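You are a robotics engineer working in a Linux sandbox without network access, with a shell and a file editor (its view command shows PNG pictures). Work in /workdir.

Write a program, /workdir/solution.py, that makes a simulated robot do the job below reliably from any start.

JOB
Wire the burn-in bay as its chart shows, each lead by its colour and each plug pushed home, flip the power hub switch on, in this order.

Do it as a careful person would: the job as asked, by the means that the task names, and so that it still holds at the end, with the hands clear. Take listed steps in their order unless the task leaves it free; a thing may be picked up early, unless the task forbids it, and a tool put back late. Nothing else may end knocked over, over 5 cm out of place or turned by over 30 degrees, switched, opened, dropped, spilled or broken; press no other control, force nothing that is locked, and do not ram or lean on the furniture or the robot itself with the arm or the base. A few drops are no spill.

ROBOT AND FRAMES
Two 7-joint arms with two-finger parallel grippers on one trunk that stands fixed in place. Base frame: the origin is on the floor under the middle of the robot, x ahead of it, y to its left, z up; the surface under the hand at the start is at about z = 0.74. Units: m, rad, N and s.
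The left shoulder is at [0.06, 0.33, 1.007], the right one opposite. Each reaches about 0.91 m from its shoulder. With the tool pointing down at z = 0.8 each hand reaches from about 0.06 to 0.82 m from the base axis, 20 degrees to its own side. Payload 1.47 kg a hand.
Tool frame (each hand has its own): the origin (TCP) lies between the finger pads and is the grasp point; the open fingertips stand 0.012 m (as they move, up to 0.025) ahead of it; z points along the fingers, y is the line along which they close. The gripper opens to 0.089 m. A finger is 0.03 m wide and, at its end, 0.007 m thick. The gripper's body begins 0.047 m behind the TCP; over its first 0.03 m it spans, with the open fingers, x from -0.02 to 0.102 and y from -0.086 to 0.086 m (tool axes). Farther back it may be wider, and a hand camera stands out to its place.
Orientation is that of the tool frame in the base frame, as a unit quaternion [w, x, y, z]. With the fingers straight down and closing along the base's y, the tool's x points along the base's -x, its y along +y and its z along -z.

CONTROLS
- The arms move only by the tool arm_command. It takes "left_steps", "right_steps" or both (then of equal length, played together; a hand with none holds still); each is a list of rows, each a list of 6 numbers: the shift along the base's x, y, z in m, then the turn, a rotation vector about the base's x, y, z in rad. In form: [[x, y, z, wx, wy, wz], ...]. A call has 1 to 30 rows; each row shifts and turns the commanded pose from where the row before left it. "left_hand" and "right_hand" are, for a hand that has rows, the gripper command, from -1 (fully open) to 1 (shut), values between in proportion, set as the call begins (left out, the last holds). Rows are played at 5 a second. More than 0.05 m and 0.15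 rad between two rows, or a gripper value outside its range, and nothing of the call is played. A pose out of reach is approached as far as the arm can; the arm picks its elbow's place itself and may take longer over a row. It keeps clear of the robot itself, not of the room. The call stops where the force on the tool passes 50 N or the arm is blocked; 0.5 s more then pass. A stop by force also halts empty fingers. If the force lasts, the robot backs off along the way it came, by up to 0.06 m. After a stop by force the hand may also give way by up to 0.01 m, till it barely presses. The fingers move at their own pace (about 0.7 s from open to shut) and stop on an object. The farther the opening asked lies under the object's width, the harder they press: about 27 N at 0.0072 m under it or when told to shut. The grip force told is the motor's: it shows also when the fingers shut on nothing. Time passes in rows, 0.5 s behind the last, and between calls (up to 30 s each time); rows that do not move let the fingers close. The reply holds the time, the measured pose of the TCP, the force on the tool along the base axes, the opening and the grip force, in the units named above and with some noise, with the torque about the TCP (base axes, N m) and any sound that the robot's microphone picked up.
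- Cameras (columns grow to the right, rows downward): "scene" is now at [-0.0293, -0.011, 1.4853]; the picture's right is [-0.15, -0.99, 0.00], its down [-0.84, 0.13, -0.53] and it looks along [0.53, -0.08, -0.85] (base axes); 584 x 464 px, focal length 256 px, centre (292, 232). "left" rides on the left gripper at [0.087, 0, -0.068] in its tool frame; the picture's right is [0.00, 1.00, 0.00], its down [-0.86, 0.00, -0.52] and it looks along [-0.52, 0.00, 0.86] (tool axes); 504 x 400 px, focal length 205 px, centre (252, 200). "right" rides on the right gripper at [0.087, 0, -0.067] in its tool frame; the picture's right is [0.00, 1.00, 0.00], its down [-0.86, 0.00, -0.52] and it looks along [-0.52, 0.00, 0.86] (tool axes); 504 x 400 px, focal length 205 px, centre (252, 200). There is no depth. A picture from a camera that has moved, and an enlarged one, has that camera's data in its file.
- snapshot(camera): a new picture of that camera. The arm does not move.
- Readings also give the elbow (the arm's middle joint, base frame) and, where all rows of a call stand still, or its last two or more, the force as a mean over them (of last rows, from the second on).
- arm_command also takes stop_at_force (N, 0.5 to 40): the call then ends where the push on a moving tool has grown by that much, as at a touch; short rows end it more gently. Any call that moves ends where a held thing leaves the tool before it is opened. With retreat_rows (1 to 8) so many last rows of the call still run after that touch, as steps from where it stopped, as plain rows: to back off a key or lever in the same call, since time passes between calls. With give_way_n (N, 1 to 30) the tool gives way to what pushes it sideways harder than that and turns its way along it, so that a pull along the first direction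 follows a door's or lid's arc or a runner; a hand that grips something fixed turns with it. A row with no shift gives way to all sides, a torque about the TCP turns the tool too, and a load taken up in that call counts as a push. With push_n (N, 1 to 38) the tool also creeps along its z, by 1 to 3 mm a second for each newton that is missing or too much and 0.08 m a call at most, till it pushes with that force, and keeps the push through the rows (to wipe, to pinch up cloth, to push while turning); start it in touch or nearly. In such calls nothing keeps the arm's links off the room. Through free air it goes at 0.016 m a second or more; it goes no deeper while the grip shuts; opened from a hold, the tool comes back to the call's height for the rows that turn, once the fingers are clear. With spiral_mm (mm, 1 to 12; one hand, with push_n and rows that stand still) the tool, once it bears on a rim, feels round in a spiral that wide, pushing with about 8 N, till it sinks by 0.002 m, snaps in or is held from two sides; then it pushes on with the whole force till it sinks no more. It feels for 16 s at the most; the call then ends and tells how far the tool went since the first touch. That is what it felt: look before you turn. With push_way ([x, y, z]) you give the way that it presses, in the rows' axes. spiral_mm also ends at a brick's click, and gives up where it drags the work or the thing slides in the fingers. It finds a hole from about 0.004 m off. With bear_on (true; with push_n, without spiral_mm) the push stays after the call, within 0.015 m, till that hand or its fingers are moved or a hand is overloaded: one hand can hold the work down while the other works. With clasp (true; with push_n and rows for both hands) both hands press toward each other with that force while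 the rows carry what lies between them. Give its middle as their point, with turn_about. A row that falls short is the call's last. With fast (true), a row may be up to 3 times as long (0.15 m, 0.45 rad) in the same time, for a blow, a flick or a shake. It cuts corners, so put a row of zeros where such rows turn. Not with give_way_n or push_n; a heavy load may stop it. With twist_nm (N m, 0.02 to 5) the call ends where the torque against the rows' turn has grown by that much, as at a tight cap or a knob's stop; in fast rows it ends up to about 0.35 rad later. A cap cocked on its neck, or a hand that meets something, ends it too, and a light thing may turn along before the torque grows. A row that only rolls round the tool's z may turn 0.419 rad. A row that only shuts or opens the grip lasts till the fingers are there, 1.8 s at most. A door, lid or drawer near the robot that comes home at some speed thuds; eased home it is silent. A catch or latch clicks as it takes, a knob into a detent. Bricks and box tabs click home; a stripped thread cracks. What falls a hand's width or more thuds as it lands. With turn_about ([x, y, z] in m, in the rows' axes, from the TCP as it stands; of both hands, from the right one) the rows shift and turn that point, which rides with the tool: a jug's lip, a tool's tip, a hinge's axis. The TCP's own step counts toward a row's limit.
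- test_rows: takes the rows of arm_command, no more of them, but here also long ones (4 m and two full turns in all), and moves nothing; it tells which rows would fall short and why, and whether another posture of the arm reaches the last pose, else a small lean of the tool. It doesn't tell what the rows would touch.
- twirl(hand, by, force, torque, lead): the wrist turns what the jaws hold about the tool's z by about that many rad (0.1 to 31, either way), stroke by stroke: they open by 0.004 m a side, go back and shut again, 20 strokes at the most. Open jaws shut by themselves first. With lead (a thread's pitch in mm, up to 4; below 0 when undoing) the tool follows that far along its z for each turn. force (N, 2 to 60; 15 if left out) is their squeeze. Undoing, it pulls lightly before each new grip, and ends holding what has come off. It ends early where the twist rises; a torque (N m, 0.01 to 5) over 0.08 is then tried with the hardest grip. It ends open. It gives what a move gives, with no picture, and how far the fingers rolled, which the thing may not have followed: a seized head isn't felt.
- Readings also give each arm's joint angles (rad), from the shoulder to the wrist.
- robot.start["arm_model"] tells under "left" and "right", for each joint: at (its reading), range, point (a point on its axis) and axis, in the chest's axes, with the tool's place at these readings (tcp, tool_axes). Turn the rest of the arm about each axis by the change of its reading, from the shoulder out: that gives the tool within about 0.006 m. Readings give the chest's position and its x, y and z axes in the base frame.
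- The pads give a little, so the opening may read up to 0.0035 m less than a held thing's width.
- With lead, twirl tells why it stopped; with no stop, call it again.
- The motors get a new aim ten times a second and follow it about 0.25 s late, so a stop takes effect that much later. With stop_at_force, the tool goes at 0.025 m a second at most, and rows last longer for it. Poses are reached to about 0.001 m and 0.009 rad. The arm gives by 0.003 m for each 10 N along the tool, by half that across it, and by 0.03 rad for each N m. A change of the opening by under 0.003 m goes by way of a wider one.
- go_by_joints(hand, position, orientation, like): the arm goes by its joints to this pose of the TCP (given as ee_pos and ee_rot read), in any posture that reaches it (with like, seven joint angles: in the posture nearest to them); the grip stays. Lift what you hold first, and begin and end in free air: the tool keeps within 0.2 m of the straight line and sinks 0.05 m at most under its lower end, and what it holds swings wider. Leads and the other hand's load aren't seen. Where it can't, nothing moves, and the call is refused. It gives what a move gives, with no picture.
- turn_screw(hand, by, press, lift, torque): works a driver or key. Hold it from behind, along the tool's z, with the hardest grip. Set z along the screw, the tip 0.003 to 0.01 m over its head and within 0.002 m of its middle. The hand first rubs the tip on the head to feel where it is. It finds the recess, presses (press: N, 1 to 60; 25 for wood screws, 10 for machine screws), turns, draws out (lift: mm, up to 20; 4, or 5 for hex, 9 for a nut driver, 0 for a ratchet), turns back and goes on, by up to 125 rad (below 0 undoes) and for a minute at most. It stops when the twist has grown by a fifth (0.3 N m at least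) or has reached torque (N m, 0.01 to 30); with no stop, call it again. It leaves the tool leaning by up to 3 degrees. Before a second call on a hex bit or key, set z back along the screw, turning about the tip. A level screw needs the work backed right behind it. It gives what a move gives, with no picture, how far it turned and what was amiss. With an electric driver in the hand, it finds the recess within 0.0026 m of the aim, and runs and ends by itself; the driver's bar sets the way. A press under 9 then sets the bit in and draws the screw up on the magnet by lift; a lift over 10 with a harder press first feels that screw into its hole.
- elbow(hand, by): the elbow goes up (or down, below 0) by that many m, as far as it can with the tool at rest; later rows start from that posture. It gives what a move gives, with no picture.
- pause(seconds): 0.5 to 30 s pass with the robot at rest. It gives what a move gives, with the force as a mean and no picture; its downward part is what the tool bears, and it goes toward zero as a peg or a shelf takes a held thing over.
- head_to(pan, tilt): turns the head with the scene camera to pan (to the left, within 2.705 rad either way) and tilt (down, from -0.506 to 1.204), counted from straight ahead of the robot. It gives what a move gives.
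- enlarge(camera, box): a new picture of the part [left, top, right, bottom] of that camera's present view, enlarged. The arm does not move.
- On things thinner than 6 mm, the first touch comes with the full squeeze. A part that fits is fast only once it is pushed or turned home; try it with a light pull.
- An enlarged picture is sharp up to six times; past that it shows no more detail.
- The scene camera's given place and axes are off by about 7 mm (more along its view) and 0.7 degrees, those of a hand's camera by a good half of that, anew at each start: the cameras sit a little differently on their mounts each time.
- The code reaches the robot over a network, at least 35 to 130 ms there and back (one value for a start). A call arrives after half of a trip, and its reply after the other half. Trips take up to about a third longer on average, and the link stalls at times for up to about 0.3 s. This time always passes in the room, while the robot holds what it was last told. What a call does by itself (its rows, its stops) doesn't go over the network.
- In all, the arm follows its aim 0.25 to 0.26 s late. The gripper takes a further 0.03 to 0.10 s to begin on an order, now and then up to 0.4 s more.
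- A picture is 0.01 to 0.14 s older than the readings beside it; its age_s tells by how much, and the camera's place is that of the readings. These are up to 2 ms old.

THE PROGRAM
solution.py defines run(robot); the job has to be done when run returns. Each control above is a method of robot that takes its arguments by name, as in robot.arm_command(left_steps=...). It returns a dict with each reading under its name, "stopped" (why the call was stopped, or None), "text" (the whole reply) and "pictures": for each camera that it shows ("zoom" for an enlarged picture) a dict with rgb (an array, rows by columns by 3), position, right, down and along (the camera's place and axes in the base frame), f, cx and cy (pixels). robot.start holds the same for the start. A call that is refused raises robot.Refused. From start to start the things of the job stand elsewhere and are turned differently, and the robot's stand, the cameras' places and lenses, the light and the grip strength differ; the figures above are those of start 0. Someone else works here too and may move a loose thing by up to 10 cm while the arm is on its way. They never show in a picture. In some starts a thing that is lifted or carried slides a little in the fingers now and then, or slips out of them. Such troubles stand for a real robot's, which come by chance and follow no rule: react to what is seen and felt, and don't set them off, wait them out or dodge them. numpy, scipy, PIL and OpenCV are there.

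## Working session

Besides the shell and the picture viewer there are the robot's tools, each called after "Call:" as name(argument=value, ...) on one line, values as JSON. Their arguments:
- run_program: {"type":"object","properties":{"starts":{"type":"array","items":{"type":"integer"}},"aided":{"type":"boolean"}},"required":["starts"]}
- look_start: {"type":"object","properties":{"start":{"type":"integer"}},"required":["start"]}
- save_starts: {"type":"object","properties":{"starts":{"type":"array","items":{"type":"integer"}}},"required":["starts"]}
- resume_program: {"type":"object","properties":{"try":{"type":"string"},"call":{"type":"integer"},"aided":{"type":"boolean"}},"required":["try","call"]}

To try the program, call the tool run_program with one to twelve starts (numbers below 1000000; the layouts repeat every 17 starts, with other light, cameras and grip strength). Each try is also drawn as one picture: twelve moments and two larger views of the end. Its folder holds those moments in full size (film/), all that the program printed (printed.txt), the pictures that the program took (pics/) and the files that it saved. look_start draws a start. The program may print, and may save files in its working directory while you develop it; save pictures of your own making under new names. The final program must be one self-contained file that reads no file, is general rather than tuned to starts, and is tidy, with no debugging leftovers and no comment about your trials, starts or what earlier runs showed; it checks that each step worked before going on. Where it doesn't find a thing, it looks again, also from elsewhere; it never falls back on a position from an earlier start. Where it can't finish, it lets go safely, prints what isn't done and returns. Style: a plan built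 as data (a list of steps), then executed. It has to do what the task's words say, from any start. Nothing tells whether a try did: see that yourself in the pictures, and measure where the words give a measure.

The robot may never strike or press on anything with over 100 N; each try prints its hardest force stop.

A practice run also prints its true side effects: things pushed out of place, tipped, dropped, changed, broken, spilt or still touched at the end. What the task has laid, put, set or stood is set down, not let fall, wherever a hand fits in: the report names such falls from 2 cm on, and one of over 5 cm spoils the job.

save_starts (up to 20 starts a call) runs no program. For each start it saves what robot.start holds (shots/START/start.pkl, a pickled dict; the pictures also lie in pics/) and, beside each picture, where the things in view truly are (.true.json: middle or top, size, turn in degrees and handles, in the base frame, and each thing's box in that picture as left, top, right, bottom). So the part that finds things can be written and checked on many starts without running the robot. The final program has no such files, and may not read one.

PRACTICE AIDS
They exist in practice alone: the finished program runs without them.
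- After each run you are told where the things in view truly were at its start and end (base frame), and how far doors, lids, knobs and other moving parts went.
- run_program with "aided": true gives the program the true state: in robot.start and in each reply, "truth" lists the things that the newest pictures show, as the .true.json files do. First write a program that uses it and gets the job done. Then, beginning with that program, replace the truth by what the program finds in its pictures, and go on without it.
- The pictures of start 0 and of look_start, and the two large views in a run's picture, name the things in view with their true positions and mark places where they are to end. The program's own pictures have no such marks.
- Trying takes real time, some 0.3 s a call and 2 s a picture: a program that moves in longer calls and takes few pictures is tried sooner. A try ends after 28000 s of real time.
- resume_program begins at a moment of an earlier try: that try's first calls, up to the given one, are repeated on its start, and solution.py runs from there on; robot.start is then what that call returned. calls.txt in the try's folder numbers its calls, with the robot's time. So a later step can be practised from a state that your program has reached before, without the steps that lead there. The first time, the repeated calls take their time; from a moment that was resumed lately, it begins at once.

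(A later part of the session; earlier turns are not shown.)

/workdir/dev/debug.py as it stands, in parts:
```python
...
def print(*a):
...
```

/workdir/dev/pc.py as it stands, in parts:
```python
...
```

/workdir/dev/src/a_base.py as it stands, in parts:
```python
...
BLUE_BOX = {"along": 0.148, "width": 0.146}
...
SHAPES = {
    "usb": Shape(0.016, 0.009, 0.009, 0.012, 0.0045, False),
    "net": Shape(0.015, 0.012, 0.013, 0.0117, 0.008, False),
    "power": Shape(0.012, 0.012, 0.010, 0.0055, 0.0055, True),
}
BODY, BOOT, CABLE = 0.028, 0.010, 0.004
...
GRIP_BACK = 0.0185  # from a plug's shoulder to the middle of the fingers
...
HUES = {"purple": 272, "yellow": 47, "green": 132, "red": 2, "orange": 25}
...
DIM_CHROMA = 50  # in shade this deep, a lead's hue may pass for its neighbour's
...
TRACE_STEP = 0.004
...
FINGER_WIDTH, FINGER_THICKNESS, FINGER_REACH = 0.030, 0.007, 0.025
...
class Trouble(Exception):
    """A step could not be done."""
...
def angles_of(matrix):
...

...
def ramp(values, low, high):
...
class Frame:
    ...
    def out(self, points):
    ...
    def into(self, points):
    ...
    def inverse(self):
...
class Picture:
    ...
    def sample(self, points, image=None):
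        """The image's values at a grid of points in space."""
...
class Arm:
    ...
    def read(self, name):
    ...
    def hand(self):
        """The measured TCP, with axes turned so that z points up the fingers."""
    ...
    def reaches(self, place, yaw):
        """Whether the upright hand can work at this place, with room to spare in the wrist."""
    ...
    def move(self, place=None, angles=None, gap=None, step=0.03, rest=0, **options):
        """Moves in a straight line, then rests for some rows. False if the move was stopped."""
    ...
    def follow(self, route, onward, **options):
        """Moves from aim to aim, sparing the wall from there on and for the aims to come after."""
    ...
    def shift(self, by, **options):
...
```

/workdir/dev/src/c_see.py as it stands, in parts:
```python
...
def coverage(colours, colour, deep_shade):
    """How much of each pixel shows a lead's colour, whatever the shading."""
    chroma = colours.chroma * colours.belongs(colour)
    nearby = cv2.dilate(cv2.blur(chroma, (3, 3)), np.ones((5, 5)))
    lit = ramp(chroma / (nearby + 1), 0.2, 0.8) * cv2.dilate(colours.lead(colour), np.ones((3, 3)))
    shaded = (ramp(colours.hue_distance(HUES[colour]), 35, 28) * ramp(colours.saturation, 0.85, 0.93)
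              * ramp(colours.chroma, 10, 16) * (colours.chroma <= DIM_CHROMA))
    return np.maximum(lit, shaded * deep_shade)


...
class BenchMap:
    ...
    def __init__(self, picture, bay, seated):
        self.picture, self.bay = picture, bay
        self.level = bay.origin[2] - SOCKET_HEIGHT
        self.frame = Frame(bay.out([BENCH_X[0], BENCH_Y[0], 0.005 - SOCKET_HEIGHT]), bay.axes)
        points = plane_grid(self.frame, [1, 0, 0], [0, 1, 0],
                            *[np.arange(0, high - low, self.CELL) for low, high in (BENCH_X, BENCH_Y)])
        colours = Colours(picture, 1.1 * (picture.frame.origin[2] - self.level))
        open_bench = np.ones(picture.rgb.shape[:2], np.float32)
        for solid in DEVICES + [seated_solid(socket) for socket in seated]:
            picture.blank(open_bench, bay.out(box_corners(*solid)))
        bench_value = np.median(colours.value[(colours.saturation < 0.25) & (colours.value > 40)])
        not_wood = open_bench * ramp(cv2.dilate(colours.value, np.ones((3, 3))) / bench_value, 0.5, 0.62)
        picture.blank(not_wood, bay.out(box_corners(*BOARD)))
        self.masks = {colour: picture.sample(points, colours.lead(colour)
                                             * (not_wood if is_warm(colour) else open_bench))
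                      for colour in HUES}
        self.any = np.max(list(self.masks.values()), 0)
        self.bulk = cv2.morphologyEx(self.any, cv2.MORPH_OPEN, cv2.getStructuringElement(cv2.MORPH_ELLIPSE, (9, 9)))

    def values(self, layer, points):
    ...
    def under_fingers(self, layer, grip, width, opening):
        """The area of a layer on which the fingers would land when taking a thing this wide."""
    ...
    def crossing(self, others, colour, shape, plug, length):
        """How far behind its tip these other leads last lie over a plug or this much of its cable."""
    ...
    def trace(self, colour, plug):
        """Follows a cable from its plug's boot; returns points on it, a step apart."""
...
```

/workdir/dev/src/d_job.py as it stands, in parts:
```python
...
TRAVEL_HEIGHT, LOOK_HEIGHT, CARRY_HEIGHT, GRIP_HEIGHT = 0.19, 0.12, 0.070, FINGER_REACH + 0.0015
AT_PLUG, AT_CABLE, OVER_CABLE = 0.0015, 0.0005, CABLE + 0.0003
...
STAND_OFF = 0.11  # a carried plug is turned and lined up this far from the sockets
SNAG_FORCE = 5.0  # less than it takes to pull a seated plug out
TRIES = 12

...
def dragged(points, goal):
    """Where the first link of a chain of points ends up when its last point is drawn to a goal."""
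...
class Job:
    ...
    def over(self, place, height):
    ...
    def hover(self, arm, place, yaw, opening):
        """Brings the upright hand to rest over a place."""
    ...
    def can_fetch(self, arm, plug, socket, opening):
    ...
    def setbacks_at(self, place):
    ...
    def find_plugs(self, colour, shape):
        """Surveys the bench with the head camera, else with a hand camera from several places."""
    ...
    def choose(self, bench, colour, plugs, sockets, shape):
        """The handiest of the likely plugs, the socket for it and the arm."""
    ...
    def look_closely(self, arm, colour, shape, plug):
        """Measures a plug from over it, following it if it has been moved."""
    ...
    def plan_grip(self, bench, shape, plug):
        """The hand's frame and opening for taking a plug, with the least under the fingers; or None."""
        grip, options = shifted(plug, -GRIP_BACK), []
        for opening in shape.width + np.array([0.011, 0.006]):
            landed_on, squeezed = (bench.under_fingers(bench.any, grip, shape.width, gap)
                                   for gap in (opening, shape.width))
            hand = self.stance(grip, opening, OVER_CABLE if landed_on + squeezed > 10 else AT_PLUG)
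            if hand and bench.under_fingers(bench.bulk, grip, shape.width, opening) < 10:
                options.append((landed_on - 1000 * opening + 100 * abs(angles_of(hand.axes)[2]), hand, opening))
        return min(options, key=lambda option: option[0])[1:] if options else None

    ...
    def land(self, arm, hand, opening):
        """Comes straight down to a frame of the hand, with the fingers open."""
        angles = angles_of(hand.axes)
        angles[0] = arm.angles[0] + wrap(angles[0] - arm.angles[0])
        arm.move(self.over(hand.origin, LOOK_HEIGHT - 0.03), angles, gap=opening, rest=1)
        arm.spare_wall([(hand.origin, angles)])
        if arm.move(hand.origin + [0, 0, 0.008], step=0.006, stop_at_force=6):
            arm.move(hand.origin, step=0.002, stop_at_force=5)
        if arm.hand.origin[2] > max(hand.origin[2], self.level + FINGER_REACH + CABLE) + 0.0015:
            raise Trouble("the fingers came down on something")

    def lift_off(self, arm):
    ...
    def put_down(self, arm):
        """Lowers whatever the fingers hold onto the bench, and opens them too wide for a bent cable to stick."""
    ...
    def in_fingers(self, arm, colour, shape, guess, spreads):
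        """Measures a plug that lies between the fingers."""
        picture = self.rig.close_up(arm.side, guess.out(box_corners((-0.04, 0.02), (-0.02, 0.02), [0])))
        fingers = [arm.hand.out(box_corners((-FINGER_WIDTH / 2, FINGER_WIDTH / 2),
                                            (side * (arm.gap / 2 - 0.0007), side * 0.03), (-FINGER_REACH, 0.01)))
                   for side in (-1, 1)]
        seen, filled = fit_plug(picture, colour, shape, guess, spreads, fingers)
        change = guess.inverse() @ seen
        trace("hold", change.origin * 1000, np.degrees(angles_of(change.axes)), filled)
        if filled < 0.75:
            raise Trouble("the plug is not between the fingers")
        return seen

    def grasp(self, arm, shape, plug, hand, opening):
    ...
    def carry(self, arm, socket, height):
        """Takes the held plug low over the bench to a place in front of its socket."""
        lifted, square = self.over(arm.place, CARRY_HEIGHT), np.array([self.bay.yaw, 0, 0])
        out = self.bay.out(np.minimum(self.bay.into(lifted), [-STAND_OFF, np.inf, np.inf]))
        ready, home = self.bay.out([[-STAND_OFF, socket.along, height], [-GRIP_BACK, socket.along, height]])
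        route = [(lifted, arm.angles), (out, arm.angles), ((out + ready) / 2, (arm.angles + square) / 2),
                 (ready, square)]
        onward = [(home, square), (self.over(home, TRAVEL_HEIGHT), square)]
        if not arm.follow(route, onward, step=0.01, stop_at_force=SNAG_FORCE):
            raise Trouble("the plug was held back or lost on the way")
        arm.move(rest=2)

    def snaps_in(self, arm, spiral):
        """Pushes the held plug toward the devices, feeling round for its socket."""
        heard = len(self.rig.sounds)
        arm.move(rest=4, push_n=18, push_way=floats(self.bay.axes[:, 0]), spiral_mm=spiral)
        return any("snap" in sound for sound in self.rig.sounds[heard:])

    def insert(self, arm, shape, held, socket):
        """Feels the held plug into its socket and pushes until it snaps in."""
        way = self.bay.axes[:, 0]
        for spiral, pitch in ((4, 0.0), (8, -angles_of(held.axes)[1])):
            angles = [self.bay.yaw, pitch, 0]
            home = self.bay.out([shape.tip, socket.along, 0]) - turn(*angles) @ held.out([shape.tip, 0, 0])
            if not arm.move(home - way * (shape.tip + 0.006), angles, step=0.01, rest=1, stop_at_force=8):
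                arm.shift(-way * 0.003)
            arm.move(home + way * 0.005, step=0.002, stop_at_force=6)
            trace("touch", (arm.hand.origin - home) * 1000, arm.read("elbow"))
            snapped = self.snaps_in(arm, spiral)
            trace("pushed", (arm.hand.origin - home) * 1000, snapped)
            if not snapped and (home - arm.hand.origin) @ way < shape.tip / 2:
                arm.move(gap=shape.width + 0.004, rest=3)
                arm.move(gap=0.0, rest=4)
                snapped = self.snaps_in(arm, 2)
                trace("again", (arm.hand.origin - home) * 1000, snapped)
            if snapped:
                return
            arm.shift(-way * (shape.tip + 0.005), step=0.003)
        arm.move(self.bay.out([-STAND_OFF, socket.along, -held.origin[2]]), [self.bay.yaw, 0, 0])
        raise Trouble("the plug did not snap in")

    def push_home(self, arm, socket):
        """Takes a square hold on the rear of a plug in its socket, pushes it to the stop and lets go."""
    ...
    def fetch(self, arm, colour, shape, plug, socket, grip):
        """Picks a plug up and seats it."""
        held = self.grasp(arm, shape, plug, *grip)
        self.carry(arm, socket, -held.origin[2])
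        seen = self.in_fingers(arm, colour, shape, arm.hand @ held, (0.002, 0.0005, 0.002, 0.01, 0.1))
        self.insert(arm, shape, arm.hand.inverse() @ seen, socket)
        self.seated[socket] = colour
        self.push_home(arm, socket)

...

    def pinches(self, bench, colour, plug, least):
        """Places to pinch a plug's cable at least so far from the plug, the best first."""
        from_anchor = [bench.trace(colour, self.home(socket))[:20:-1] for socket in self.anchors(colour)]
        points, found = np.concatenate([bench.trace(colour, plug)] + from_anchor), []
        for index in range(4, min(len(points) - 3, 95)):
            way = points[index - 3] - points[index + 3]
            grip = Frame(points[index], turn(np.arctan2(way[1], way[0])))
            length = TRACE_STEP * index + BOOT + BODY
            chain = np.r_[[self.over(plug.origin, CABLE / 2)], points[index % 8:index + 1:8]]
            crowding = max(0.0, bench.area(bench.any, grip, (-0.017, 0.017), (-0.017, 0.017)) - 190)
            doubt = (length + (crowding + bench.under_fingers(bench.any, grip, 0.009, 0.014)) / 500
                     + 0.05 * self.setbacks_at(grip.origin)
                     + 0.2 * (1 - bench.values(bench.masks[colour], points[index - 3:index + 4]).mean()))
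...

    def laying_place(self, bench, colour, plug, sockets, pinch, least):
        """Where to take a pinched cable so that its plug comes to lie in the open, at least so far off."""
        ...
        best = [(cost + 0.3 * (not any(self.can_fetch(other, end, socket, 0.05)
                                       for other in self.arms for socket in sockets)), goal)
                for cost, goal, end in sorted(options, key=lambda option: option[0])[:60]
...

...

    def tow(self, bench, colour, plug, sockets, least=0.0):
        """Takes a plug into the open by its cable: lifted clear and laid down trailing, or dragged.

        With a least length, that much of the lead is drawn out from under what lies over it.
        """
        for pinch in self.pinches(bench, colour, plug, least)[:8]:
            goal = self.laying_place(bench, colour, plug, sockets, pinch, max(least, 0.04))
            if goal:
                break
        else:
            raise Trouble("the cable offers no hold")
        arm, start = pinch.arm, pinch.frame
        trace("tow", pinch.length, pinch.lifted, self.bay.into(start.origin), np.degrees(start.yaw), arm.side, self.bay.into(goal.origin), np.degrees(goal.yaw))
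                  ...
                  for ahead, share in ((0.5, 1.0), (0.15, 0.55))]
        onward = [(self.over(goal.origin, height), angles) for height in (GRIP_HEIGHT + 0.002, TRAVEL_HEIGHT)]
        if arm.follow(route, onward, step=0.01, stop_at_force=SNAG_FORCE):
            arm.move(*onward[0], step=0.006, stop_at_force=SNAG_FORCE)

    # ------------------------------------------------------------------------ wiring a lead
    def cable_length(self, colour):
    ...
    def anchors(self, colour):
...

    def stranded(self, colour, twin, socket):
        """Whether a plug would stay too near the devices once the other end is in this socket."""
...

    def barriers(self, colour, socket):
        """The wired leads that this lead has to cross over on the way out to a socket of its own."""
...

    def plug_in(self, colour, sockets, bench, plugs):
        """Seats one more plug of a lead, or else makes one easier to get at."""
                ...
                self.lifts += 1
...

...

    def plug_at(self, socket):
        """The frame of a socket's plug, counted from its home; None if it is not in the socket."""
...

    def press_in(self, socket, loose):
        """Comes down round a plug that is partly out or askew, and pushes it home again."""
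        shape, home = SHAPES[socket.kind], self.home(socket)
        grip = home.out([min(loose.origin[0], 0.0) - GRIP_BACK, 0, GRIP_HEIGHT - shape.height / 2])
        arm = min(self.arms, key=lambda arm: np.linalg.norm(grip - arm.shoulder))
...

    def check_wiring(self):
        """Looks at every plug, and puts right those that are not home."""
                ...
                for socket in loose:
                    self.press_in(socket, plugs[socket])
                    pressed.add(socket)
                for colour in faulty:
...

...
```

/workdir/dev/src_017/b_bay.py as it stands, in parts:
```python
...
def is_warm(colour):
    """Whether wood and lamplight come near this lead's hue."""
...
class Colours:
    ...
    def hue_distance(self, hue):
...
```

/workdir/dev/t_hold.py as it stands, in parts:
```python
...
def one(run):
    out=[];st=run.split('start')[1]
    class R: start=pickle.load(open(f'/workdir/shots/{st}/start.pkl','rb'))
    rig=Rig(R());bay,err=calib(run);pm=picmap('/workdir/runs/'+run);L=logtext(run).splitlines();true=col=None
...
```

```bash
cd /workdir && cp -r dev/src dev/src_021 && python - <<'EOF'
def sub(path, old, new):
    s=open(path).read(); assert s.count(old)==1,(path,old,s.count(old)); open(path,'w').write(s.replace(old,new))
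A,C,D='dev/src/a_base.py','dev/src/c_see.py','dev/src/d_job.py'
sub(C,'''    shaded = (ramp(colours.hue_distance(HUES[colour]), 35, 28) * ramp(colours.saturation, 0.85, 0.93)
              * ramp(colours.chroma, 10, 16) * (colours.chroma <= DIM_CHROMA))
    return np.maximum(lit, shaded * deep_shade)
''','''    drift, chroma = (28, colours.chroma * (colours.chroma <= DIM_CHROMA)) if is_warm(colour) else (50, colours.chroma)
    shaded = (ramp(colours.hue_distance(HUES[colour]), drift + 7, drift) * ramp(colours.saturation, 0.85, 0.93)
              * ramp(chroma, 10, 16))
    return np.maximum(lit, shaded * deep_shade)
''')
sub(C,'''        self.bulk = cv2.morphologyEx(self.any, cv2.MORPH_OPEN, cv2.getStructuringElement(cv2.MORPH_ELLIPSE, (9, 9)))
''','''        solid = ((self.any > 0.8) & (picture.sample(points, colours.saturation) > 0.7)).astype(np.float32)
        self.bulk = cv2.morphologyEx(solid, cv2.MORPH_OPEN, cv2.getStructuringElement(cv2.MORPH_ELLIPSE, (9, 9)))
''')
sub(D,"bench.under_fingers(bench.bulk, grip, shape.width, opening) < 10","bench.under_fingers(bench.bulk, grip, shape.width, opening) < 30")
sub(D,"TRIES = 12","TRIES = 16")
sub(D,'''        if arm.hand.origin[2] > max(hand.origin[2], self.level + FINGER_REACH + CABLE) + 0.0015:
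            raise Trouble("the fingers came down on something")
''','''        on_cable = self.over(hand.origin, max(hand.origin[2] - self.level, FINGER_REACH + OVER_CABLE))
        if arm.hand.origin[2] > on_cable[2] + 0.001 and not arm.move(on_cable, step=0.001, rest=1, stop_at_force=5):
            raise Trouble("the fingers came down on something")
''')
sub(D,'''        """Measures a plug that lies between the fingers."""
        picture''','''        """Measures a plug that lies between the fingers; where it is hard to see, the guess stands."""
        if abs(arm.gap - shape.width) > 0.0017:
            raise Trouble("the plug is not between the fingers")
        picture''')
sub(D,'''        if filled < 0.75:
            raise Trouble("the plug is not between the fingers")
        return seen
''','''        return seen if filled > 0.75 else guess
''')
sub(D,'''        """Takes the held plug low over the bench to a place in front of its socket."""''','''        """Takes the held plug low over the bench to a place in front of its socket; returns the way back."""''')
sub(D,'''            raise Trouble("the plug was held back or lost on the way")
        arm.move(rest=2)
''','''            raise Trouble("the plug was held back or lost on the way")
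        arm.move(rest=2)
        return route[:0:-1]

    def bring_down(self, arm, route):
        """Takes what the fingers hold along a route, at whose end it is going to be put down."""
        place, angles = route[-1]
        onward = [(self.over(place, height), angles) for height in (GRIP_HEIGHT, TRAVEL_HEIGHT)]
        arm.follow(route, onward, step=0.01, stop_at_force=SNAG_FORCE)
''')
sub(D,'''        """Feels the held plug into its socket and pushes until it snaps in."""''','''        """Feels the held plug into its socket and pushes. Whether it snapped in."""''')
sub(D,'''            if snapped:
                return
            arm.shift(-way * (shape.tip + 0.005), step=0.003)
        arm.move(self.bay.out([-STAND_OFF, socket.along, -held.origin[2]]), [self.bay.yaw, 0, 0])
        raise Trouble("the plug did not snap in")
''','''            if snapped:
                return True
            arm.shift(-way * (shape.tip + 0.005), step=0.003)
        return False
''')
sub(D,'''        self.carry(arm, socket, -held.origin[2])
''','''        way_back = self.carry(arm, socket, -held.origin[2])
''')
sub(D,'''        self.insert(arm, shape, arm.hand.inverse() @ seen, socket)
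''','''        if not self.insert(arm, shape, arm.hand.inverse() @ seen, socket):
            self.bring_down(arm, way_back)
            raise Trouble("the plug did not snap in")
''')
# pinches from the other end too
sub(D,'''    def pinches(self, bench, colour, plug, least):
        """Places to pinch a plug's cable at least so far from the plug, the best first."""
        from_anchor = [bench.trace(colour, self.home(socket))[:20:-1] for socket in self.anchors(colour)]
        points, found = np.concatenate([bench.trace(colour, plug)] + from_anchor), []
        for index in range(4, min(len(points) - 3, 95)):
''','''    def pinches(self, bench, colour, plug, ends, least):
        """Places to pinch a plug's cable at least so far from the plug, the best first.

        Where the cable cannot be followed from the plug, it is taken up from its other end.
        """
        count = int(self.cable_length(colour) / TRACE_STEP) - 20
        points, found = bench.trace(colour, plug)[:count], []
        for end in ends:
            if end is not plug:
                points = np.r_[points, bench.trace(colour, end)[20:20 + count - len(points)][::-1]]
        for index in range(4, len(points) - 3):
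''')
sub(D,'''    def tow(self, bench, colour, plug, sockets, least=0.0):
        """Takes a plug into the open by its cable: lifted clear and laid down trailing, or dragged.

        With a least length, that much of the lead is drawn out from under what lies over it.
        """
        for pinch in self.pinches(bench, colour, plug, least)[:8]:
            goal = self.laying_place(bench, colour, plug, sockets, pinch, max(least, 0.04))
            if goal:
                break
        else:
            raise Trouble("the cable offers no hold")
''','''    def tow(self, bench, colour, plug, ends, least=0.0):
        """Takes a plug into the open by its cable: lifted clear and laid down trailing, or dragged.

        With a least length, that much of the lead is drawn out from under what lies over it.
        False if the cable offers no hold.
        """
        for pinch in self.pinches(bench, colour, plug, ends, least)[:8]:
            goal = self.laying_place(bench, colour, plug, pinch, max(least, 0.04))
            if goal:
                break
        else:
            return False
''')
sub(D,"def laying_place(self, bench, colour, plug, sockets, pinch, least):","def laying_place(self, bench, colour, plug, pinch, least):")
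sub(D,"for other in self.arms for socket in sockets)), goal)","for other in self.arms for socket in self.vacancies(colour))), goal)")
sub(D,'''        onward = [(self.over(goal.origin, height), angles) for height in (GRIP_HEIGHT + 0.002, TRAVEL_HEIGHT)]
        if arm.follow(route, onward, step=0.01, stop_at_force=SNAG_FORCE):
            arm.move(*onward[0], step=0.006, stop_at_force=SNAG_FORCE)
''','''        self.bring_down(arm, route + [(self.over(goal.origin, GRIP_HEIGHT + 0.006), angles)])
        return True

    def straddle(self, socket, depth):
        """Comes down with open fingers round the plug in a socket, which is so deep in; returns the arm."""
        shape, home = SHAPES[socket.kind], self.home(socket)
        grip = home.out([min(depth, 0.0) - GRIP_BACK, 0, GRIP_HEIGHT - shape.height / 2])
        arm = min(self.arms, key=lambda arm: np.linalg.norm(grip - arm.shoulder))
        self.hover(arm, grip, home.yaw, shape.width + 0.022)
        if not arm.move(grip, step=0.004, stop_at_force=4):
            raise Trouble("the fingers came down on something")
        return arm

    def draw_out(self, socket):
        """Unplugs a lead that lies bunched by the devices, and draws it out across the bench."""
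        arm, side = self.straddle(socket, 0.0), np.sign(BLUE_BOX["along"] - socket.along)
        arm.move(gap=0.0, rest=4)
        if not arm.shift(-0.025 * self.bay.axes[:, 0], step=0.002, stop_at_force=20):
            raise Trouble("the plug does not come out")
        del self.seated[socket]
        self.setbacks, self.lifts = [], 0
        stops = [self.bay.out([x, socket.along + side * y, 0]) for x, y in ((-STAND_OFF, 0), (-0.2, 0.08), (-0.25, 0.25))]
        self.bring_down(arm, [(self.over(place, CARRY_HEIGHT), np.array([self.bay.yaw + side * yaw, 0, 0]))
                              for place, yaw in zip(stops, (0.5, 1.7, 1.7))])
''')
sub(D,'''    def stranded(self''','''    def vacancies(self, colour):
        return [socket for socket in self.wiring[colour] if socket not in self.seated]

    def stranded(self''')
s=open(D).read()
a=s.index("    def plug_in(self");b=s.index("    def plug_at(self")
s=s[:a]+'''    def plug_in(self, colour, bench, plugs):
        """Seats one more plug of a lead, or else makes one easier to get at."""
        sockets = self.vacancies(colour)
        shape, loose = SHAPES[sockets[0].kind], [plug for _, plug in plugs[:len(sockets)]]
        ends = loose + [self.home(socket) for socket in self.anchors(colour)]
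        plug, socket, arm = self.choose(bench, colour, plugs, sockets, shape)
        setbacks = self.setbacks_at(plug.origin)
        trace(colour, len(plugs), self.bay.into(plug.origin), np.degrees(plug.yaw), socket.name, arm.side, setbacks)
        for twin in loose:
            if twin is not plug and len(sockets) > 1 and self.lifts < 2 and self.stranded(colour, twin, socket):
                self.lifts += 1
                if self.tow(bench, colour, twin, ends):
                    return
        self.setbacks.append(plug.origin)
        if setbacks % 2 or not self.can_fetch(arm, plug, socket, shape.width):
            if not self.tow(bench, colour, plug, ends) and setbacks and self.anchors(colour):
                self.draw_out(*self.anchors(colour))
            return
        close, seen = self.look_closely(arm, colour, shape, plug)
        grip = self.plan_grip(close, shape, seen)
        crossed = max(close.crossing(set(HUES) - {colour}, colour, shape, seen, 0.0),
                      close.crossing(self.barriers(colour, socket), colour, shape, seen, 0.07))
        trace("seen", seen.origin, np.degrees(seen.yaw), grip and np.array([grip[1], grip[0].origin[2] - self.level, np.degrees(angles_of(grip[0].axes)[2])]), crossed)
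        if crossed and self.draws < 2:
            self.draws += 1
            if self.tow(bench, colour, plug, ends, crossed + 0.02):
                return
        if not (grip and arm.reaches(grip[0].origin, grip[0].yaw)):
            raise Trouble("the hand cannot get at the plug")
        self.fetch(arm, colour, shape, seen, socket, grip)

    def attempt(self, what, action, *arguments):
        """Tries an action, and leaves the fingers empty and off the bench whatever comes of it."""
        try:
            action(*arguments)
        except Trouble as trouble:
            print(f"{what}: {trouble}")
        for arm in self.arms:
            self.put_down(arm)

    def wire(self, colour):
        self.setbacks, self.lifts, self.draws = [], 0, 0
        for _ in range(TRIES):
            empty = self.vacancies(colour)
            bench, plugs = self.find_plugs(colour, SHAPES[empty[0].kind]) if empty else (None, [])
            if not plugs:
                return
            self.attempt(f"{colour} lead", self.plug_in, colour, bench, plugs)

'''+s[b:]
a=s.index("    def press_in(self");b=s.index("    def check_wiring(self")
s=s[:a]+'''    def press_in(self, socket, loose):
        self.push_home(self.straddle(socket, loose.origin[0]), socket)

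'''+s[b:]
s=s.replace("                    self.press_in(socket, plugs[socket])\n","                    self.attempt(socket.name, self.press_in, socket, plugs[socket])\n")
open(D,'w').write(s)
EOF
sed -i "s|shots/{st}/start.pkl|shots/{st}/start.pkl|" dev/t_hold.py; ls shots | tr '\n' ' '; sh dev/build.sh
```

```text
0 1 10 11 12 13 14 15 16 2 3 4 5 6 7 8 9 
```

Call:
save_starts(starts=[18,19,20,21,24,25,26,27,28,29,30,32])

```text
shots/18: start.pkl, pics/000_scene.true.json, pics/000_right.true.json, pics/000_left.true.json
shots/19: start.pkl, pics/000_scene.true.json, pics/000_right.true.json, pics/000_left.true.json
shots/20: start.pkl, pics/000_scene.true.json, pics/000_right.true.json, pics/000_left.true.json
shots/21: start.pkl, pics/000_scene.true.json, pics/000_right.true.json, pics/000_left.true.json
shots/24: start.pkl, pics/000_scene.true.json, pics/000_right.true.json, pics/000_left.true.json
shots/25: start.pkl, pics/000_scene.true.json, pics/000_right.true.json, pics/000_left.true.json
shots/26: start.pkl, pics/000_scene.true.json, pics/000_right.true.json, pics/000_left.true.json
shots/27: start.pkl, pics/000_scene.true.json, pics/000_right.true.json, pics/000_left.true.json
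shots/28: start.pkl, pics/000_scene.true.json, pics/000_right.true.json, pics/000_left.true.json
shots/29: start.pkl, pics/000_scene.true.json, pics/000_right.true.json, pics/000_left.true.json
shots/30: start.pkl, pics/000_scene.true.json, pics/000_right.true.json, pics/000_left.true.json
shots/32: start.pkl, pics/000_scene.true.json, pics/000_right.true.json, pics/000_left.true.json
```

```bash
cd /workdir && timeout 560 python dev/t_hold.py $(cd runs; ls -d 021_* 017_*)
```

```text
purple 48 mean [-0.4146  0.0354  0.0562] sd [0.7657 0.5445 1.3618] min filled 0.98
yellow 48 mean [-0.475  -0.0104  0.2687] sd [0.4657 0.4638 0.7036] min filled 1.0
green 43 mean [-0.886  -0.2256  0.3442] sd [0.9227 0.5336 0.7842] min filled 0.0
red 48 mean [-0.1104 -0.2417  0.4   ] sd [1.2936 1.7378 0.7042] min filled 0.92
orange 43 mean [-0.3977 -0.1628  0.2349] sd [0.7    1.6195 0.613 ] min filled 0.94
017_start14 153 green 0.99 [-2.7 -0.2  0.2] [-2. -0.  0.] -4.4 90
017_start14 293 orange 1.0 [-1.3  0.5 -1.6] [-1.7 -0.3 -0.7] 6.0 85
017_start15 101 purple 1.0 [-1.4  0.9 -2. ] [-1.2  0.5 -1.8] 3.5 85
017_start16 101 purple 1.0 [-2.   0.4 -3. ] [-1.6  0.3 -3.2] 1.9 90
017_start4 188 green 1.0 [-0.2 -0.9  1.1] [ 0.1 -0.6  0.2] -5.2 93
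017_start4 354 orange 0.98 [ 0.7 -0.4  1.4] [-0.5 -0.1  1. ] 16.2 91
017_start7 127 yellow 1.0 [-0.7  0.  -1.8] [-0.9 -0.1 -1.8] 5.4 82
017_start8 167 green 0.99 [-1.9 -0.5  0.5] [-0.5  0.4 -0.3] -3.6 90
017_start8 189 green 0.99 [-2.6  0.3  2.2] [-0.4 -0.3 -0.6] -9.3 90
017_start8 298 orange 1.0 [  1.1 -10.1   0.8] [ 1.6 -9.9 -0.8] -5.9 98
021_start18 140 yellow 1.0 [ 0.8 -0.3  1.9] [ 1.2 -0.2  1.2] -4.5 93
021_start19 166 green 0.0 [-1.5  0.4  1.2] [-0.1  0.4 -0.3] -7.1 90
021_start19 187 green 0.0 [-1.3  0.2  1.4] [0.2 0.2 0.1] -7.0 90
021_start19 264 green 0.0 [-3.5 -0.1  0.3] [-1.9 -0.  -3.2] -5.2 80
021_start20 169 green 0.99 [ 0.1 -0.6  3. ] [ 0.4  0.2 -0.3] -6.7 90
021_start21 107 purple 1.0 [-3.9  0.2 -7.7] [-14.7   0.2  -0.3] 5.9 90
021_start21 257 green 0.99 [-1.3 -0.8  1.3] [-1.  -0.3  0.5] -6.1 93
021_start26 237 red 0.97 [ 0.5 -0.   2.7] [-0.4 -0.5 -0.1] -16.1 90
021_start27 270 red 1.0 [  8.  -11.7   1.8] [ 10.  -11.5  -0.4] 7.2 67
021_start28 189 green 0.86 [ 2.1  0.2 -0.2] [-1.2  0.1 -0.5] 6.4 90
021_start29 300 red 0.98 [-2.2 -0.1  0.3] [-0.9  0.  -1. ] -0.5 91
021_start29 327 orange 1.0 [-2.6 -0.4 -0.2] [-2.  -0.3 -0.6] 1.4 90
021_start30 274 red 0.94 [-0.4  0.2  1.6] [-0.4 -0.1  0.2] -10.6 90
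021_start32 364 orange 1.0 [-1.2 -0.2  1.5] [-2.1 -0.4  0.6] -9.6 100
```

```bash
cd /workdir && ls && wc -l dev/src/*.py solution.py && cat dev/src/a_base.py
```

```text
__pycache__
dev
pics
runs
shots
solution.py
start0
   406 dev/src/a_base.py
   190 dev/src/b_bay.py
   271 dev/src/c_see.py
   689 dev/src/d_job.py
  1590 solution.py
  3146 total
"""Wires the burn-in bay as its chart shows and then switches the power hub on.

The head camera finds the bay, reads the chart and surveys the leads. The hand cameras are
calibrated on the bay's own row of sockets; they measure each plug on the bench, in the
fingers and in its socket. A plug is held from above, with the hand camera over its tip.
"""
from collections import Counter, namedtuple
from functools import lru_cache
from itertools import combinations, product

import cv2
import numpy as np
from scipy import ndimage
from scipy.optimize import least_squares
from scipy.spatial.transform import Rotation

# --------------------------------------------------------------------------- the equipment

# The bay's frame starts at the hub's middle socket: x into the devices, y to the left, z up.
Socket = namedtuple("Socket", "name kind along")
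SOCKETS = [
    Socket("drive dock USB", "usb", 0.392),
    Socket("black computer USB", "usb", 0.331),
    Socket("black computer NET", "net", 0.294),
    Socket("black computer 12 V", "power", 0.257),
    Socket("network switch 1", "net", 0.202),
    Socket("network switch 2", "net", 0.166),
    Socket("network switch 3", "net", 0.130),
    Socket("network switch 4", "net", 0.094),
    Socket("power hub A", "power", 0.038),
    Socket("power hub B", "power", 0.0),
    Socket("power hub C", "power", -0.038),
    Socket("white computer USB", "usb", -0.097),
    Socket("white computer NET", "net", -0.134),
    Socket("white computer 12 V", "power", -0.171),
]
SOCKET_HALF_SIZE = {"usb": (0.0072, 0.0035), "net": (0.0072, 0.0053), "power": (0.0038, 0.0038)}
SOCKET_HEIGHT = 0.038
BENCH_GUESS = 0.74
BLUE_BOX = {"along": 0.148, "width": 0.146}
CHART_PANEL_WIDTH = 0.152
# Boxes, as their extents in x, y and z: the row of devices, and the two that stand taller.
DEVICES = [((0.0, 0.105), (-0.194, 0.42), (-0.026, 0.024)), ((0.0, 0.105), (-0.059, 0.059), (0.0, 0.027)),
           ((0.0, 0.105), (0.235, 0.349), (0.0, 0.029))]
BOARD = ((-0.010, 0.125), (-0.205, 0.432), (-0.038, -0.025))
KNOB = ((0.042, 0.062), (-0.016, 0.016), (0.030, 0.046))
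SIDE_WALL = ((-1.0, 1.0), (-1.0, -0.315), (-1.0, 1.0))
KNOB_OFF, KNOB_TRAVEL, KNOB_THICKNESS = np.array([0.052, 0.008, 0.039]), 0.016, 0.007
BENCH_X, BENCH_Y = (-0.45, 0.04), (-0.33, 0.53)  # where leads are looked for

# A plug's frame starts at its shoulder, where the tip leaves the body: x along the tip, z up.
Shape = namedtuple("Shape", "width height tip tip_width tip_height round")
SHAPES = {
    "usb": Shape(0.016, 0.009, 0.009, 0.012, 0.0045, False),
    "net": Shape(0.015, 0.012, 0.013, 0.0117, 0.008, False),
    "power": Shape(0.012, 0.012, 0.010, 0.0055, 0.0055, True),
}
BODY, BOOT, CABLE = 0.028, 0.010, 0.004
LEAD_SLACK = 0.23  # a cable is about this much longer than its sockets are apart
GRIP_BACK = 0.0185  # from a plug's shoulder to the middle of the fingers

# Hues of the leads in degrees, in the order of the chart's list.
HUES = {"purple": 272, "yellow": 47, "green": 132, "red": 2, "orange": 25}
BLUE_HUE = 216
DIM_CHROMA = 50  # in shade this deep, a lead's hue may pass for its neighbour's
GLOW_REACH = 0.015  # how far a lead's colour tints the bench
PLUG_SCORE = 0.8
TRACE_STEP = 0.004

MAX_GAP = 0.089
FINGER_WIDTH, FINGER_THICKNESS, FINGER_REACH = 0.030, 0.007, 0.025
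# A finger's outline, from its tip up: height over the TCP, reach outward from its pad, half width.
FINGER_OUTLINE = np.array([(-FINGER_REACH, FINGER_THICKNESS, 0.015), (-0.0165, 0.0135, 0.015),
                           (0.015, 0.0135, 0.015), (0.021, 0.017, 0.015), (0.0305, 0.033, 0.008),
                           (0.0425, 0.052, 0.008)])
PARK = {"left": (0.40, 0.36, 1.05), "right": (0.45, -0.33, 1.10)}
ELBOW_CLEAR, ELBOW_LIMIT = -0.295, -0.325  # the right elbow's y, on account of the side wall
SWIVELS = (0.0, 0.4, -0.4, 0.8, -0.8, 1.2, -1.2, 1.6, 2.0)  # angles of the upper arm's roll
FLIP = np.diag([1.0, -1.0, -1.0])


class Trouble(Exception):
    """A step could not be done."""


# -------------------------------------------------------------------------------- geometry

def turn(yaw=0.0, pitch=0.0, roll=0.0):
    return Rotation.from_euler("ZYX", [yaw, pitch, roll]).as_matrix()


def angles_of(matrix):
    return Rotation.from_matrix(matrix).as_euler("ZYX")


def spin(vector):
    return cv2.Rodrigues(np.asarray(vector, float))[0]


def wrap(angle):
    return (angle + np.pi) % (2 * np.pi) - np.pi


def heading(yaw):
    return np.array([np.cos(yaw), np.sin(yaw), 0.0])


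def ramp(values, low, high):
    return np.clip((values - low) / (high - low), 0.0, 1.0)


def floats(values):
    return [float(v) for v in values]


class Frame:
    """A place and a set of axes."""

    def __init__(self, origin, axes):
        self.origin, self.axes = np.array(origin, float), np.array(axes, float)

    def out(self, points):
        return np.asarray(points, float) @ self.axes.T + self.origin

    def into(self, points):
        return (np.asarray(points, float) - self.origin) @ self.axes

    def __matmul__(self, other):
        return Frame(self.out(other.origin), self.axes @ other.axes)

    def inverse(self):
        return Frame(-self.origin @ self.axes, self.axes.T)

    @property
    def yaw(self):
        return np.arctan2(self.axes[1, 0], self.axes[0, 0])


class Picture:
    """A picture with its camera's pose; the mount error (shift, turn) corrects that pose."""

    def __init__(self, data, camera, error=np.zeros(6)):
        self.data, self.camera, self.rgb = data, camera, np.asarray(data["rgb"])
        self.f, self.centre = data["f"], np.array([data["cx"], data["cy"]]) - 0.5
        given = Frame(data["position"], np.array([data["right"], data["down"], data["along"]]).T)
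        self.frame = given @ Frame(error[:3], spin(error[3:]))
        self.size = np.array(self.rgb.shape[1::-1])

    def corrected(self, error):
        return Picture(self.data, self.camera, error)

    def project(self, points):
        local = self.frame.into(points)
        return local[..., :2] / np.maximum(local[..., 2:], 1e-3) * self.f + self.centre

    def on_level(self, pixels, height):
        """Where the rays through these pixels meet a level plane."""
        flat = (np.asarray(pixels, float) - self.centre) / self.f
        rays = np.concatenate([flat, np.ones_like(flat[..., :1])], -1) @ self.frame.axes.T
        return self.frame.origin + rays * (height - self.frame.origin[2]) / rays[..., 2:]

    def shows(self, points, margin=2):
        pixels = self.project(points)
        return np.all((pixels > margin) & (pixels < self.size - margin), -1)

    def sample(self, points, image=None):
        """The image's values at a grid of points in space."""
        pixels = np.clip(self.project(points), -1e4, 1e4).astype(np.float32)
        image = self.rgb if image is None else image
        return cv2.remap(image, pixels[..., 0], pixels[..., 1], cv2.INTER_LINEAR)

    def blank(self, image, corners):
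        """Clears the part of an image that shows a box."""
        ends = np.array(list(combinations(corners, 2)))
        points = np.linspace(ends[:, 0], ends[:, 1], 30).reshape(-1, 3)
        points = points[self.frame.into(points)[:, 2] > 0.01]
        if len(points) > 2:
            cv2.fillConvexPoly(image, cv2.convexHull(np.round(self.project(points)).astype(np.int32)), 0.0)


# ---------------------------------------------------------------------------------- motion

def rows_between(start, end, step):
    """The rows that lead straight from one aim (place, angles) to another."""
    shift, change = np.subtract(end[0], start[0]), np.subtract(end[1], start[1])
    count = 1 + int(max(np.linalg.norm(shift) / step, np.linalg.norm(change) / 0.12))
    axes = [turn(*angles) for angles in np.linspace(start[1], end[1], count + 1)]
    return [floats(np.r_[shift / count, cv2.Rodrigues(b @ a.T)[0].ravel()]) for a, b in zip(axes, axes[1:])]


class Arm:
    """One arm. Its aim is a place and (yaw, pitch, roll); all zero is down, camera ahead."""

    def __init__(self, rig, side):
        self.rig, self.side = rig, side
        self.sign = 1 if side == "right" else -1
        self.model = rig.robot.start["arm_model"][side]
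        self.chest = np.array(rig.reply["chest position"])
        self.shoulder = self.chest + self.model["point"][0]
        self.limits = np.array(self.model["range"]).T
        self.parked = False
        self.angles = np.zeros(3)
        self.take_measured_aim()

    def read(self, name):
        return self.rig.reply[f"{self.side}_{name}"]

    @property
    def gap(self):
        return self.read("finger_gap")

    @property
    def hand(self):
        """The measured TCP, with axes turned so that z points up the fingers."""
        axes = Rotation.from_quat(np.roll(self.read("ee_rot"), -1)).as_matrix() @ FLIP
        return Frame(self.read("ee_pos"), axes)

    def take_measured_aim(self):
        angles = angles_of(self.hand.axes)
        angles[0] = self.angles[0] + wrap(angles[0] - self.angles[0])
        self.place, self.angles = self.hand.origin, angles

    def bearing(self, place):
        return np.arctan2(place[1] - self.shoulder[1], place[0] - self.shoulder[0])

    def forward(self, joints):
        """The TCP's frame, the elbow's place and the Jacobian at these joint angles."""
        link, points, axes = Frame(self.chest, np.eye(3)), [], []
        for point, axis, rest, joint in zip(self.model["point"], self.model["axis"],
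                                            self.model["at"], joints):
            points.append(link.out(point))
            axes.append(link.axes @ axis)
            turned = spin(np.array(axis) * (joint - rest))
            link = link @ Frame(point - turned @ point, turned)
        tool = link @ Frame(self.model["tcp"], np.array(self.model["tool_axes"]).T)
        return tool, points[3], np.c_[np.cross(axes, tool.origin - points), axes].T

    def posture(self, place, angles, swivel):
        """Joint angles for an aim, with the upper arm rolled this far; None if out of reach."""
        axes, bearing = turn(*angles) @ FLIP, self.bearing(place)
        weights = np.array([1, 1, 1, 0.3, 0.3, 0.3, 0.01])

        def misfit(joints):
            tool = self.forward(joints)[0]
            return weights * np.r_[tool.origin - place, cv2.Rodrigues(tool.axes @ axes.T)[0].ravel(),
                                   joints[2] - swivel]

        low, high = self.limits[0] + 0.04, self.limits[1] - 0.04
        seed = [self.sign * bearing - swivel, -0.3 * swivel, swivel, 2.0, 0, 0.8,
                self.sign * (bearing - angles[0])]
        fit = least_squares(misfit, np.clip(seed, low + 0.01, high - 0.01),
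                            lambda joints: weights[:, None] * np.r_[self.forward(joints)[2], np.eye(7)[2:3]],
                            bounds=(low, high), max_nfev=40)
        return fit.x if np.linalg.norm(fit.fun) < 0.001 else None

    def elbow_room(self, joints, route):
        """The elbow's least y along a route of aims, if the joints turn as little as they can.

        Less is counted beyond a joint's limit and near a singularity, where the elbow may swing.
        """
        least = self.forward(joints)[1][1]
        for start, end in zip(route, route[1:]):
            for row in rows_between(start, end, 0.008):
                _, elbow, jacobian = self.forward(joints)
                joints = joints + np.linalg.pinv(jacobian, 0.003) @ row
                beyond = max(0.0, *(self.limits[0] - joints), *(joints - self.limits[1]))
                cramped = max(0.0, 0.1 - np.linalg.norm(jacobian, -2))
                least = min(least, elbow[1] - 0.2 * beyond - 3 * cramped)
        return least

    def best_posture(self, route, sway):
        """The posture at a route's start that keeps the elbow off the wall, and the room left.

        On the way into it, the tool may be at most so far from that start.
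        """
        now, best = np.array(self.read("joint angles")), (None, -1.0)
        for swivel in SWIVELS:
            joints = self.posture(*route[0], swivel)
            way = [] if joints is None else [self.forward(between) for between in np.linspace(now, joints, 9)]
            if way and all(np.linalg.norm(tool.origin - route[0][0]) < sway for tool, _, _ in way):
                ys = [elbow[1] for _, elbow, _ in way]
                room = (min(ELBOW_CLEAR, self.elbow_room(joints, route))
                        - 3 * max(0.0, min(ELBOW_LIMIT - 0.01, ys[0]) - min(ys)))
                if room > best[1] + 0.003:
                    best = joints, room
                if room >= ELBOW_CLEAR:
                    break
        return best

    def go_by_joints(self, place, angles, joints):
        quaternion = np.roll(Rotation.from_matrix(turn(*angles) @ FLIP).as_quat(), 1)
        try:
            reply = self.rig.call("go_by_joints", hand=self.side, position=floats(place),
                                  orientation=floats(quaternion), like=floats(joints))
        except self.rig.robot.Refused:
            return False
        self.place, self.angles, self.parked = np.array(place), np.array(angles), False
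        if reply["stopped"]:
            self.take_measured_aim()
        return not reply["stopped"]

    def travel(self, place, angles, onward=()):
        """Goes through free air, into a posture for going on to some places. False if it cannot."""
        angles = [self.bearing(place) + self.wrist(place, angles[0]), angles[1], angles[2]]
        joints, _ = self.best_posture([(stop, angles) for stop in (place, *onward)], np.inf)
        return joints is not None and self.go_by_joints(place, angles, joints)

    def spare_wall(self, route):
        """In free air: changes the posture if the elbow would drift to the wall along a route."""
        route = [(self.place, self.angles), *route]
        room = self.elbow_room(self.read("joint angles"), route)
        if room < ELBOW_LIMIT:
            joints, better = self.best_posture(route, 0.025)
            trace("spare", room, better)
            if better > room + 0.005:
                self.go_by_joints(self.place, self.angles, joints)

    def wrist(self, place, yaw):
        """About how far the last joint is turned with the hand upright at this place."""
        return wrap(yaw - self.bearing(place))

    def reaches(self, place, yaw):
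        """Whether the upright hand can work at this place, with room to spare in the wrist."""
        distance = np.linalg.norm((place - self.shoulder)[:2])
        return 0.22 < distance < 0.69 and abs(self.wrist(place, yaw)) < 2.85

    def move(self, place=None, angles=None, gap=None, step=0.03, rest=0, **options):
        """Moves in a straight line, then rests for some rows. False if the move was stopped."""
        place = self.place if place is None else np.array(place, float)
        angles = self.angles if angles is None else np.array(angles, float)
        rows = rows_between((self.place, self.angles), (place, angles), step) + [[0.0] * 6] * rest
        if gap is not None:
            options[f"{self.side}_hand"] = float(1 - 2 * gap / MAX_GAP)
        start, self.parked = self.angles, False
        for first in range(0, len(rows), 30):
            options[f"{self.side}_steps"] = rows[first:first + 30]
            reply = self.rig.call("arm_command", **options)
            if reply["stopped"] or "push_n" in options:
                self.angles = (start + angles) / 2
                self.take_measured_aim()
                return not reply["stopped"]
        self.place, self.angles = place, angles
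        return True

    def follow(self, route, onward, **options):
        """Moves from aim to aim, sparing the wall from there on and for the aims to come after."""
        for index, aim in enumerate(route):
            if not self.move(*aim, **options):
                return False
            self.spare_wall((route + onward)[index + 1:index + 3])
        return True

    def shift(self, by, **options):
        return self.move(self.place + by, **options)

    def rise(self, height, **options):
        return self.place[2] >= height or self.move([self.place[0], self.place[1], height], **options)

    def park(self):
        if not self.parked:
            self.parked = self.travel(PARK[self.side], np.zeros(3))


class Rig:
    """The robot's arms and cameras, with its latest reply."""

    def __init__(self, robot):
        self.robot, self.reply, self.sounds = robot, robot.start, []
        self.arms = {side: Arm(self, side) for side in ("left", "right")}
        self.views = {name: Picture(data, name) for name, data in robot.start["pictures"].items()}
        self.errors = {name: np.zeros(6) for name in self.views}
        self.mounts = {side: arm.hand.inverse() @ self.views[side].frame
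                       for side, arm in self.arms.items()}

    def call(self, control, **arguments):
        reply = getattr(self.robot, control)(**arguments)
        if "left_ee_pos" in reply:
            self.reply = reply
            self.sounds += [line for line in reply["text"].splitlines() if line.startswith("heard")]
        return reply

    def snapshot(self, camera):
        self.views[camera] = Picture(self.call("snapshot", camera=camera)["pictures"][camera], camera)
        return self.views[camera].corrected(self.errors[camera])

    def close_up(self, camera, points):
        """An enlarged picture of the part of the view that holds these points."""
        view = self.views[camera].corrected(self.errors[camera])
        if camera in self.arms:
            view.frame = self.lens(camera, self.arms[camera].hand)
        pixels = view.project(points).reshape(-1, 2)
        low, high = np.clip([pixels.min(0), pixels.max(0)], 0, view.size)
        half = view.size / 2 * np.clip(max((high - low) / view.size), 1 / 6, 1)
        if half[0] > 0.45 * view.size[0]:
            return self.snapshot(camera)
        middle = np.clip((low + high) / 2, half, view.size - half)
        box = [int(round(v)) for v in np.r_[middle - half, middle + half]]
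        data = self.call("enlarge", camera=camera, box=box)["pictures"]["zoom"]
        return Picture(data, camera, self.errors[camera])

    def lens(self, side, hand):
        """The frame of a hand's camera when the hand is at this frame."""
        error = self.errors[side]
        return hand @ self.mounts[side] @ Frame(error[:3], spin(error[3:]))
```

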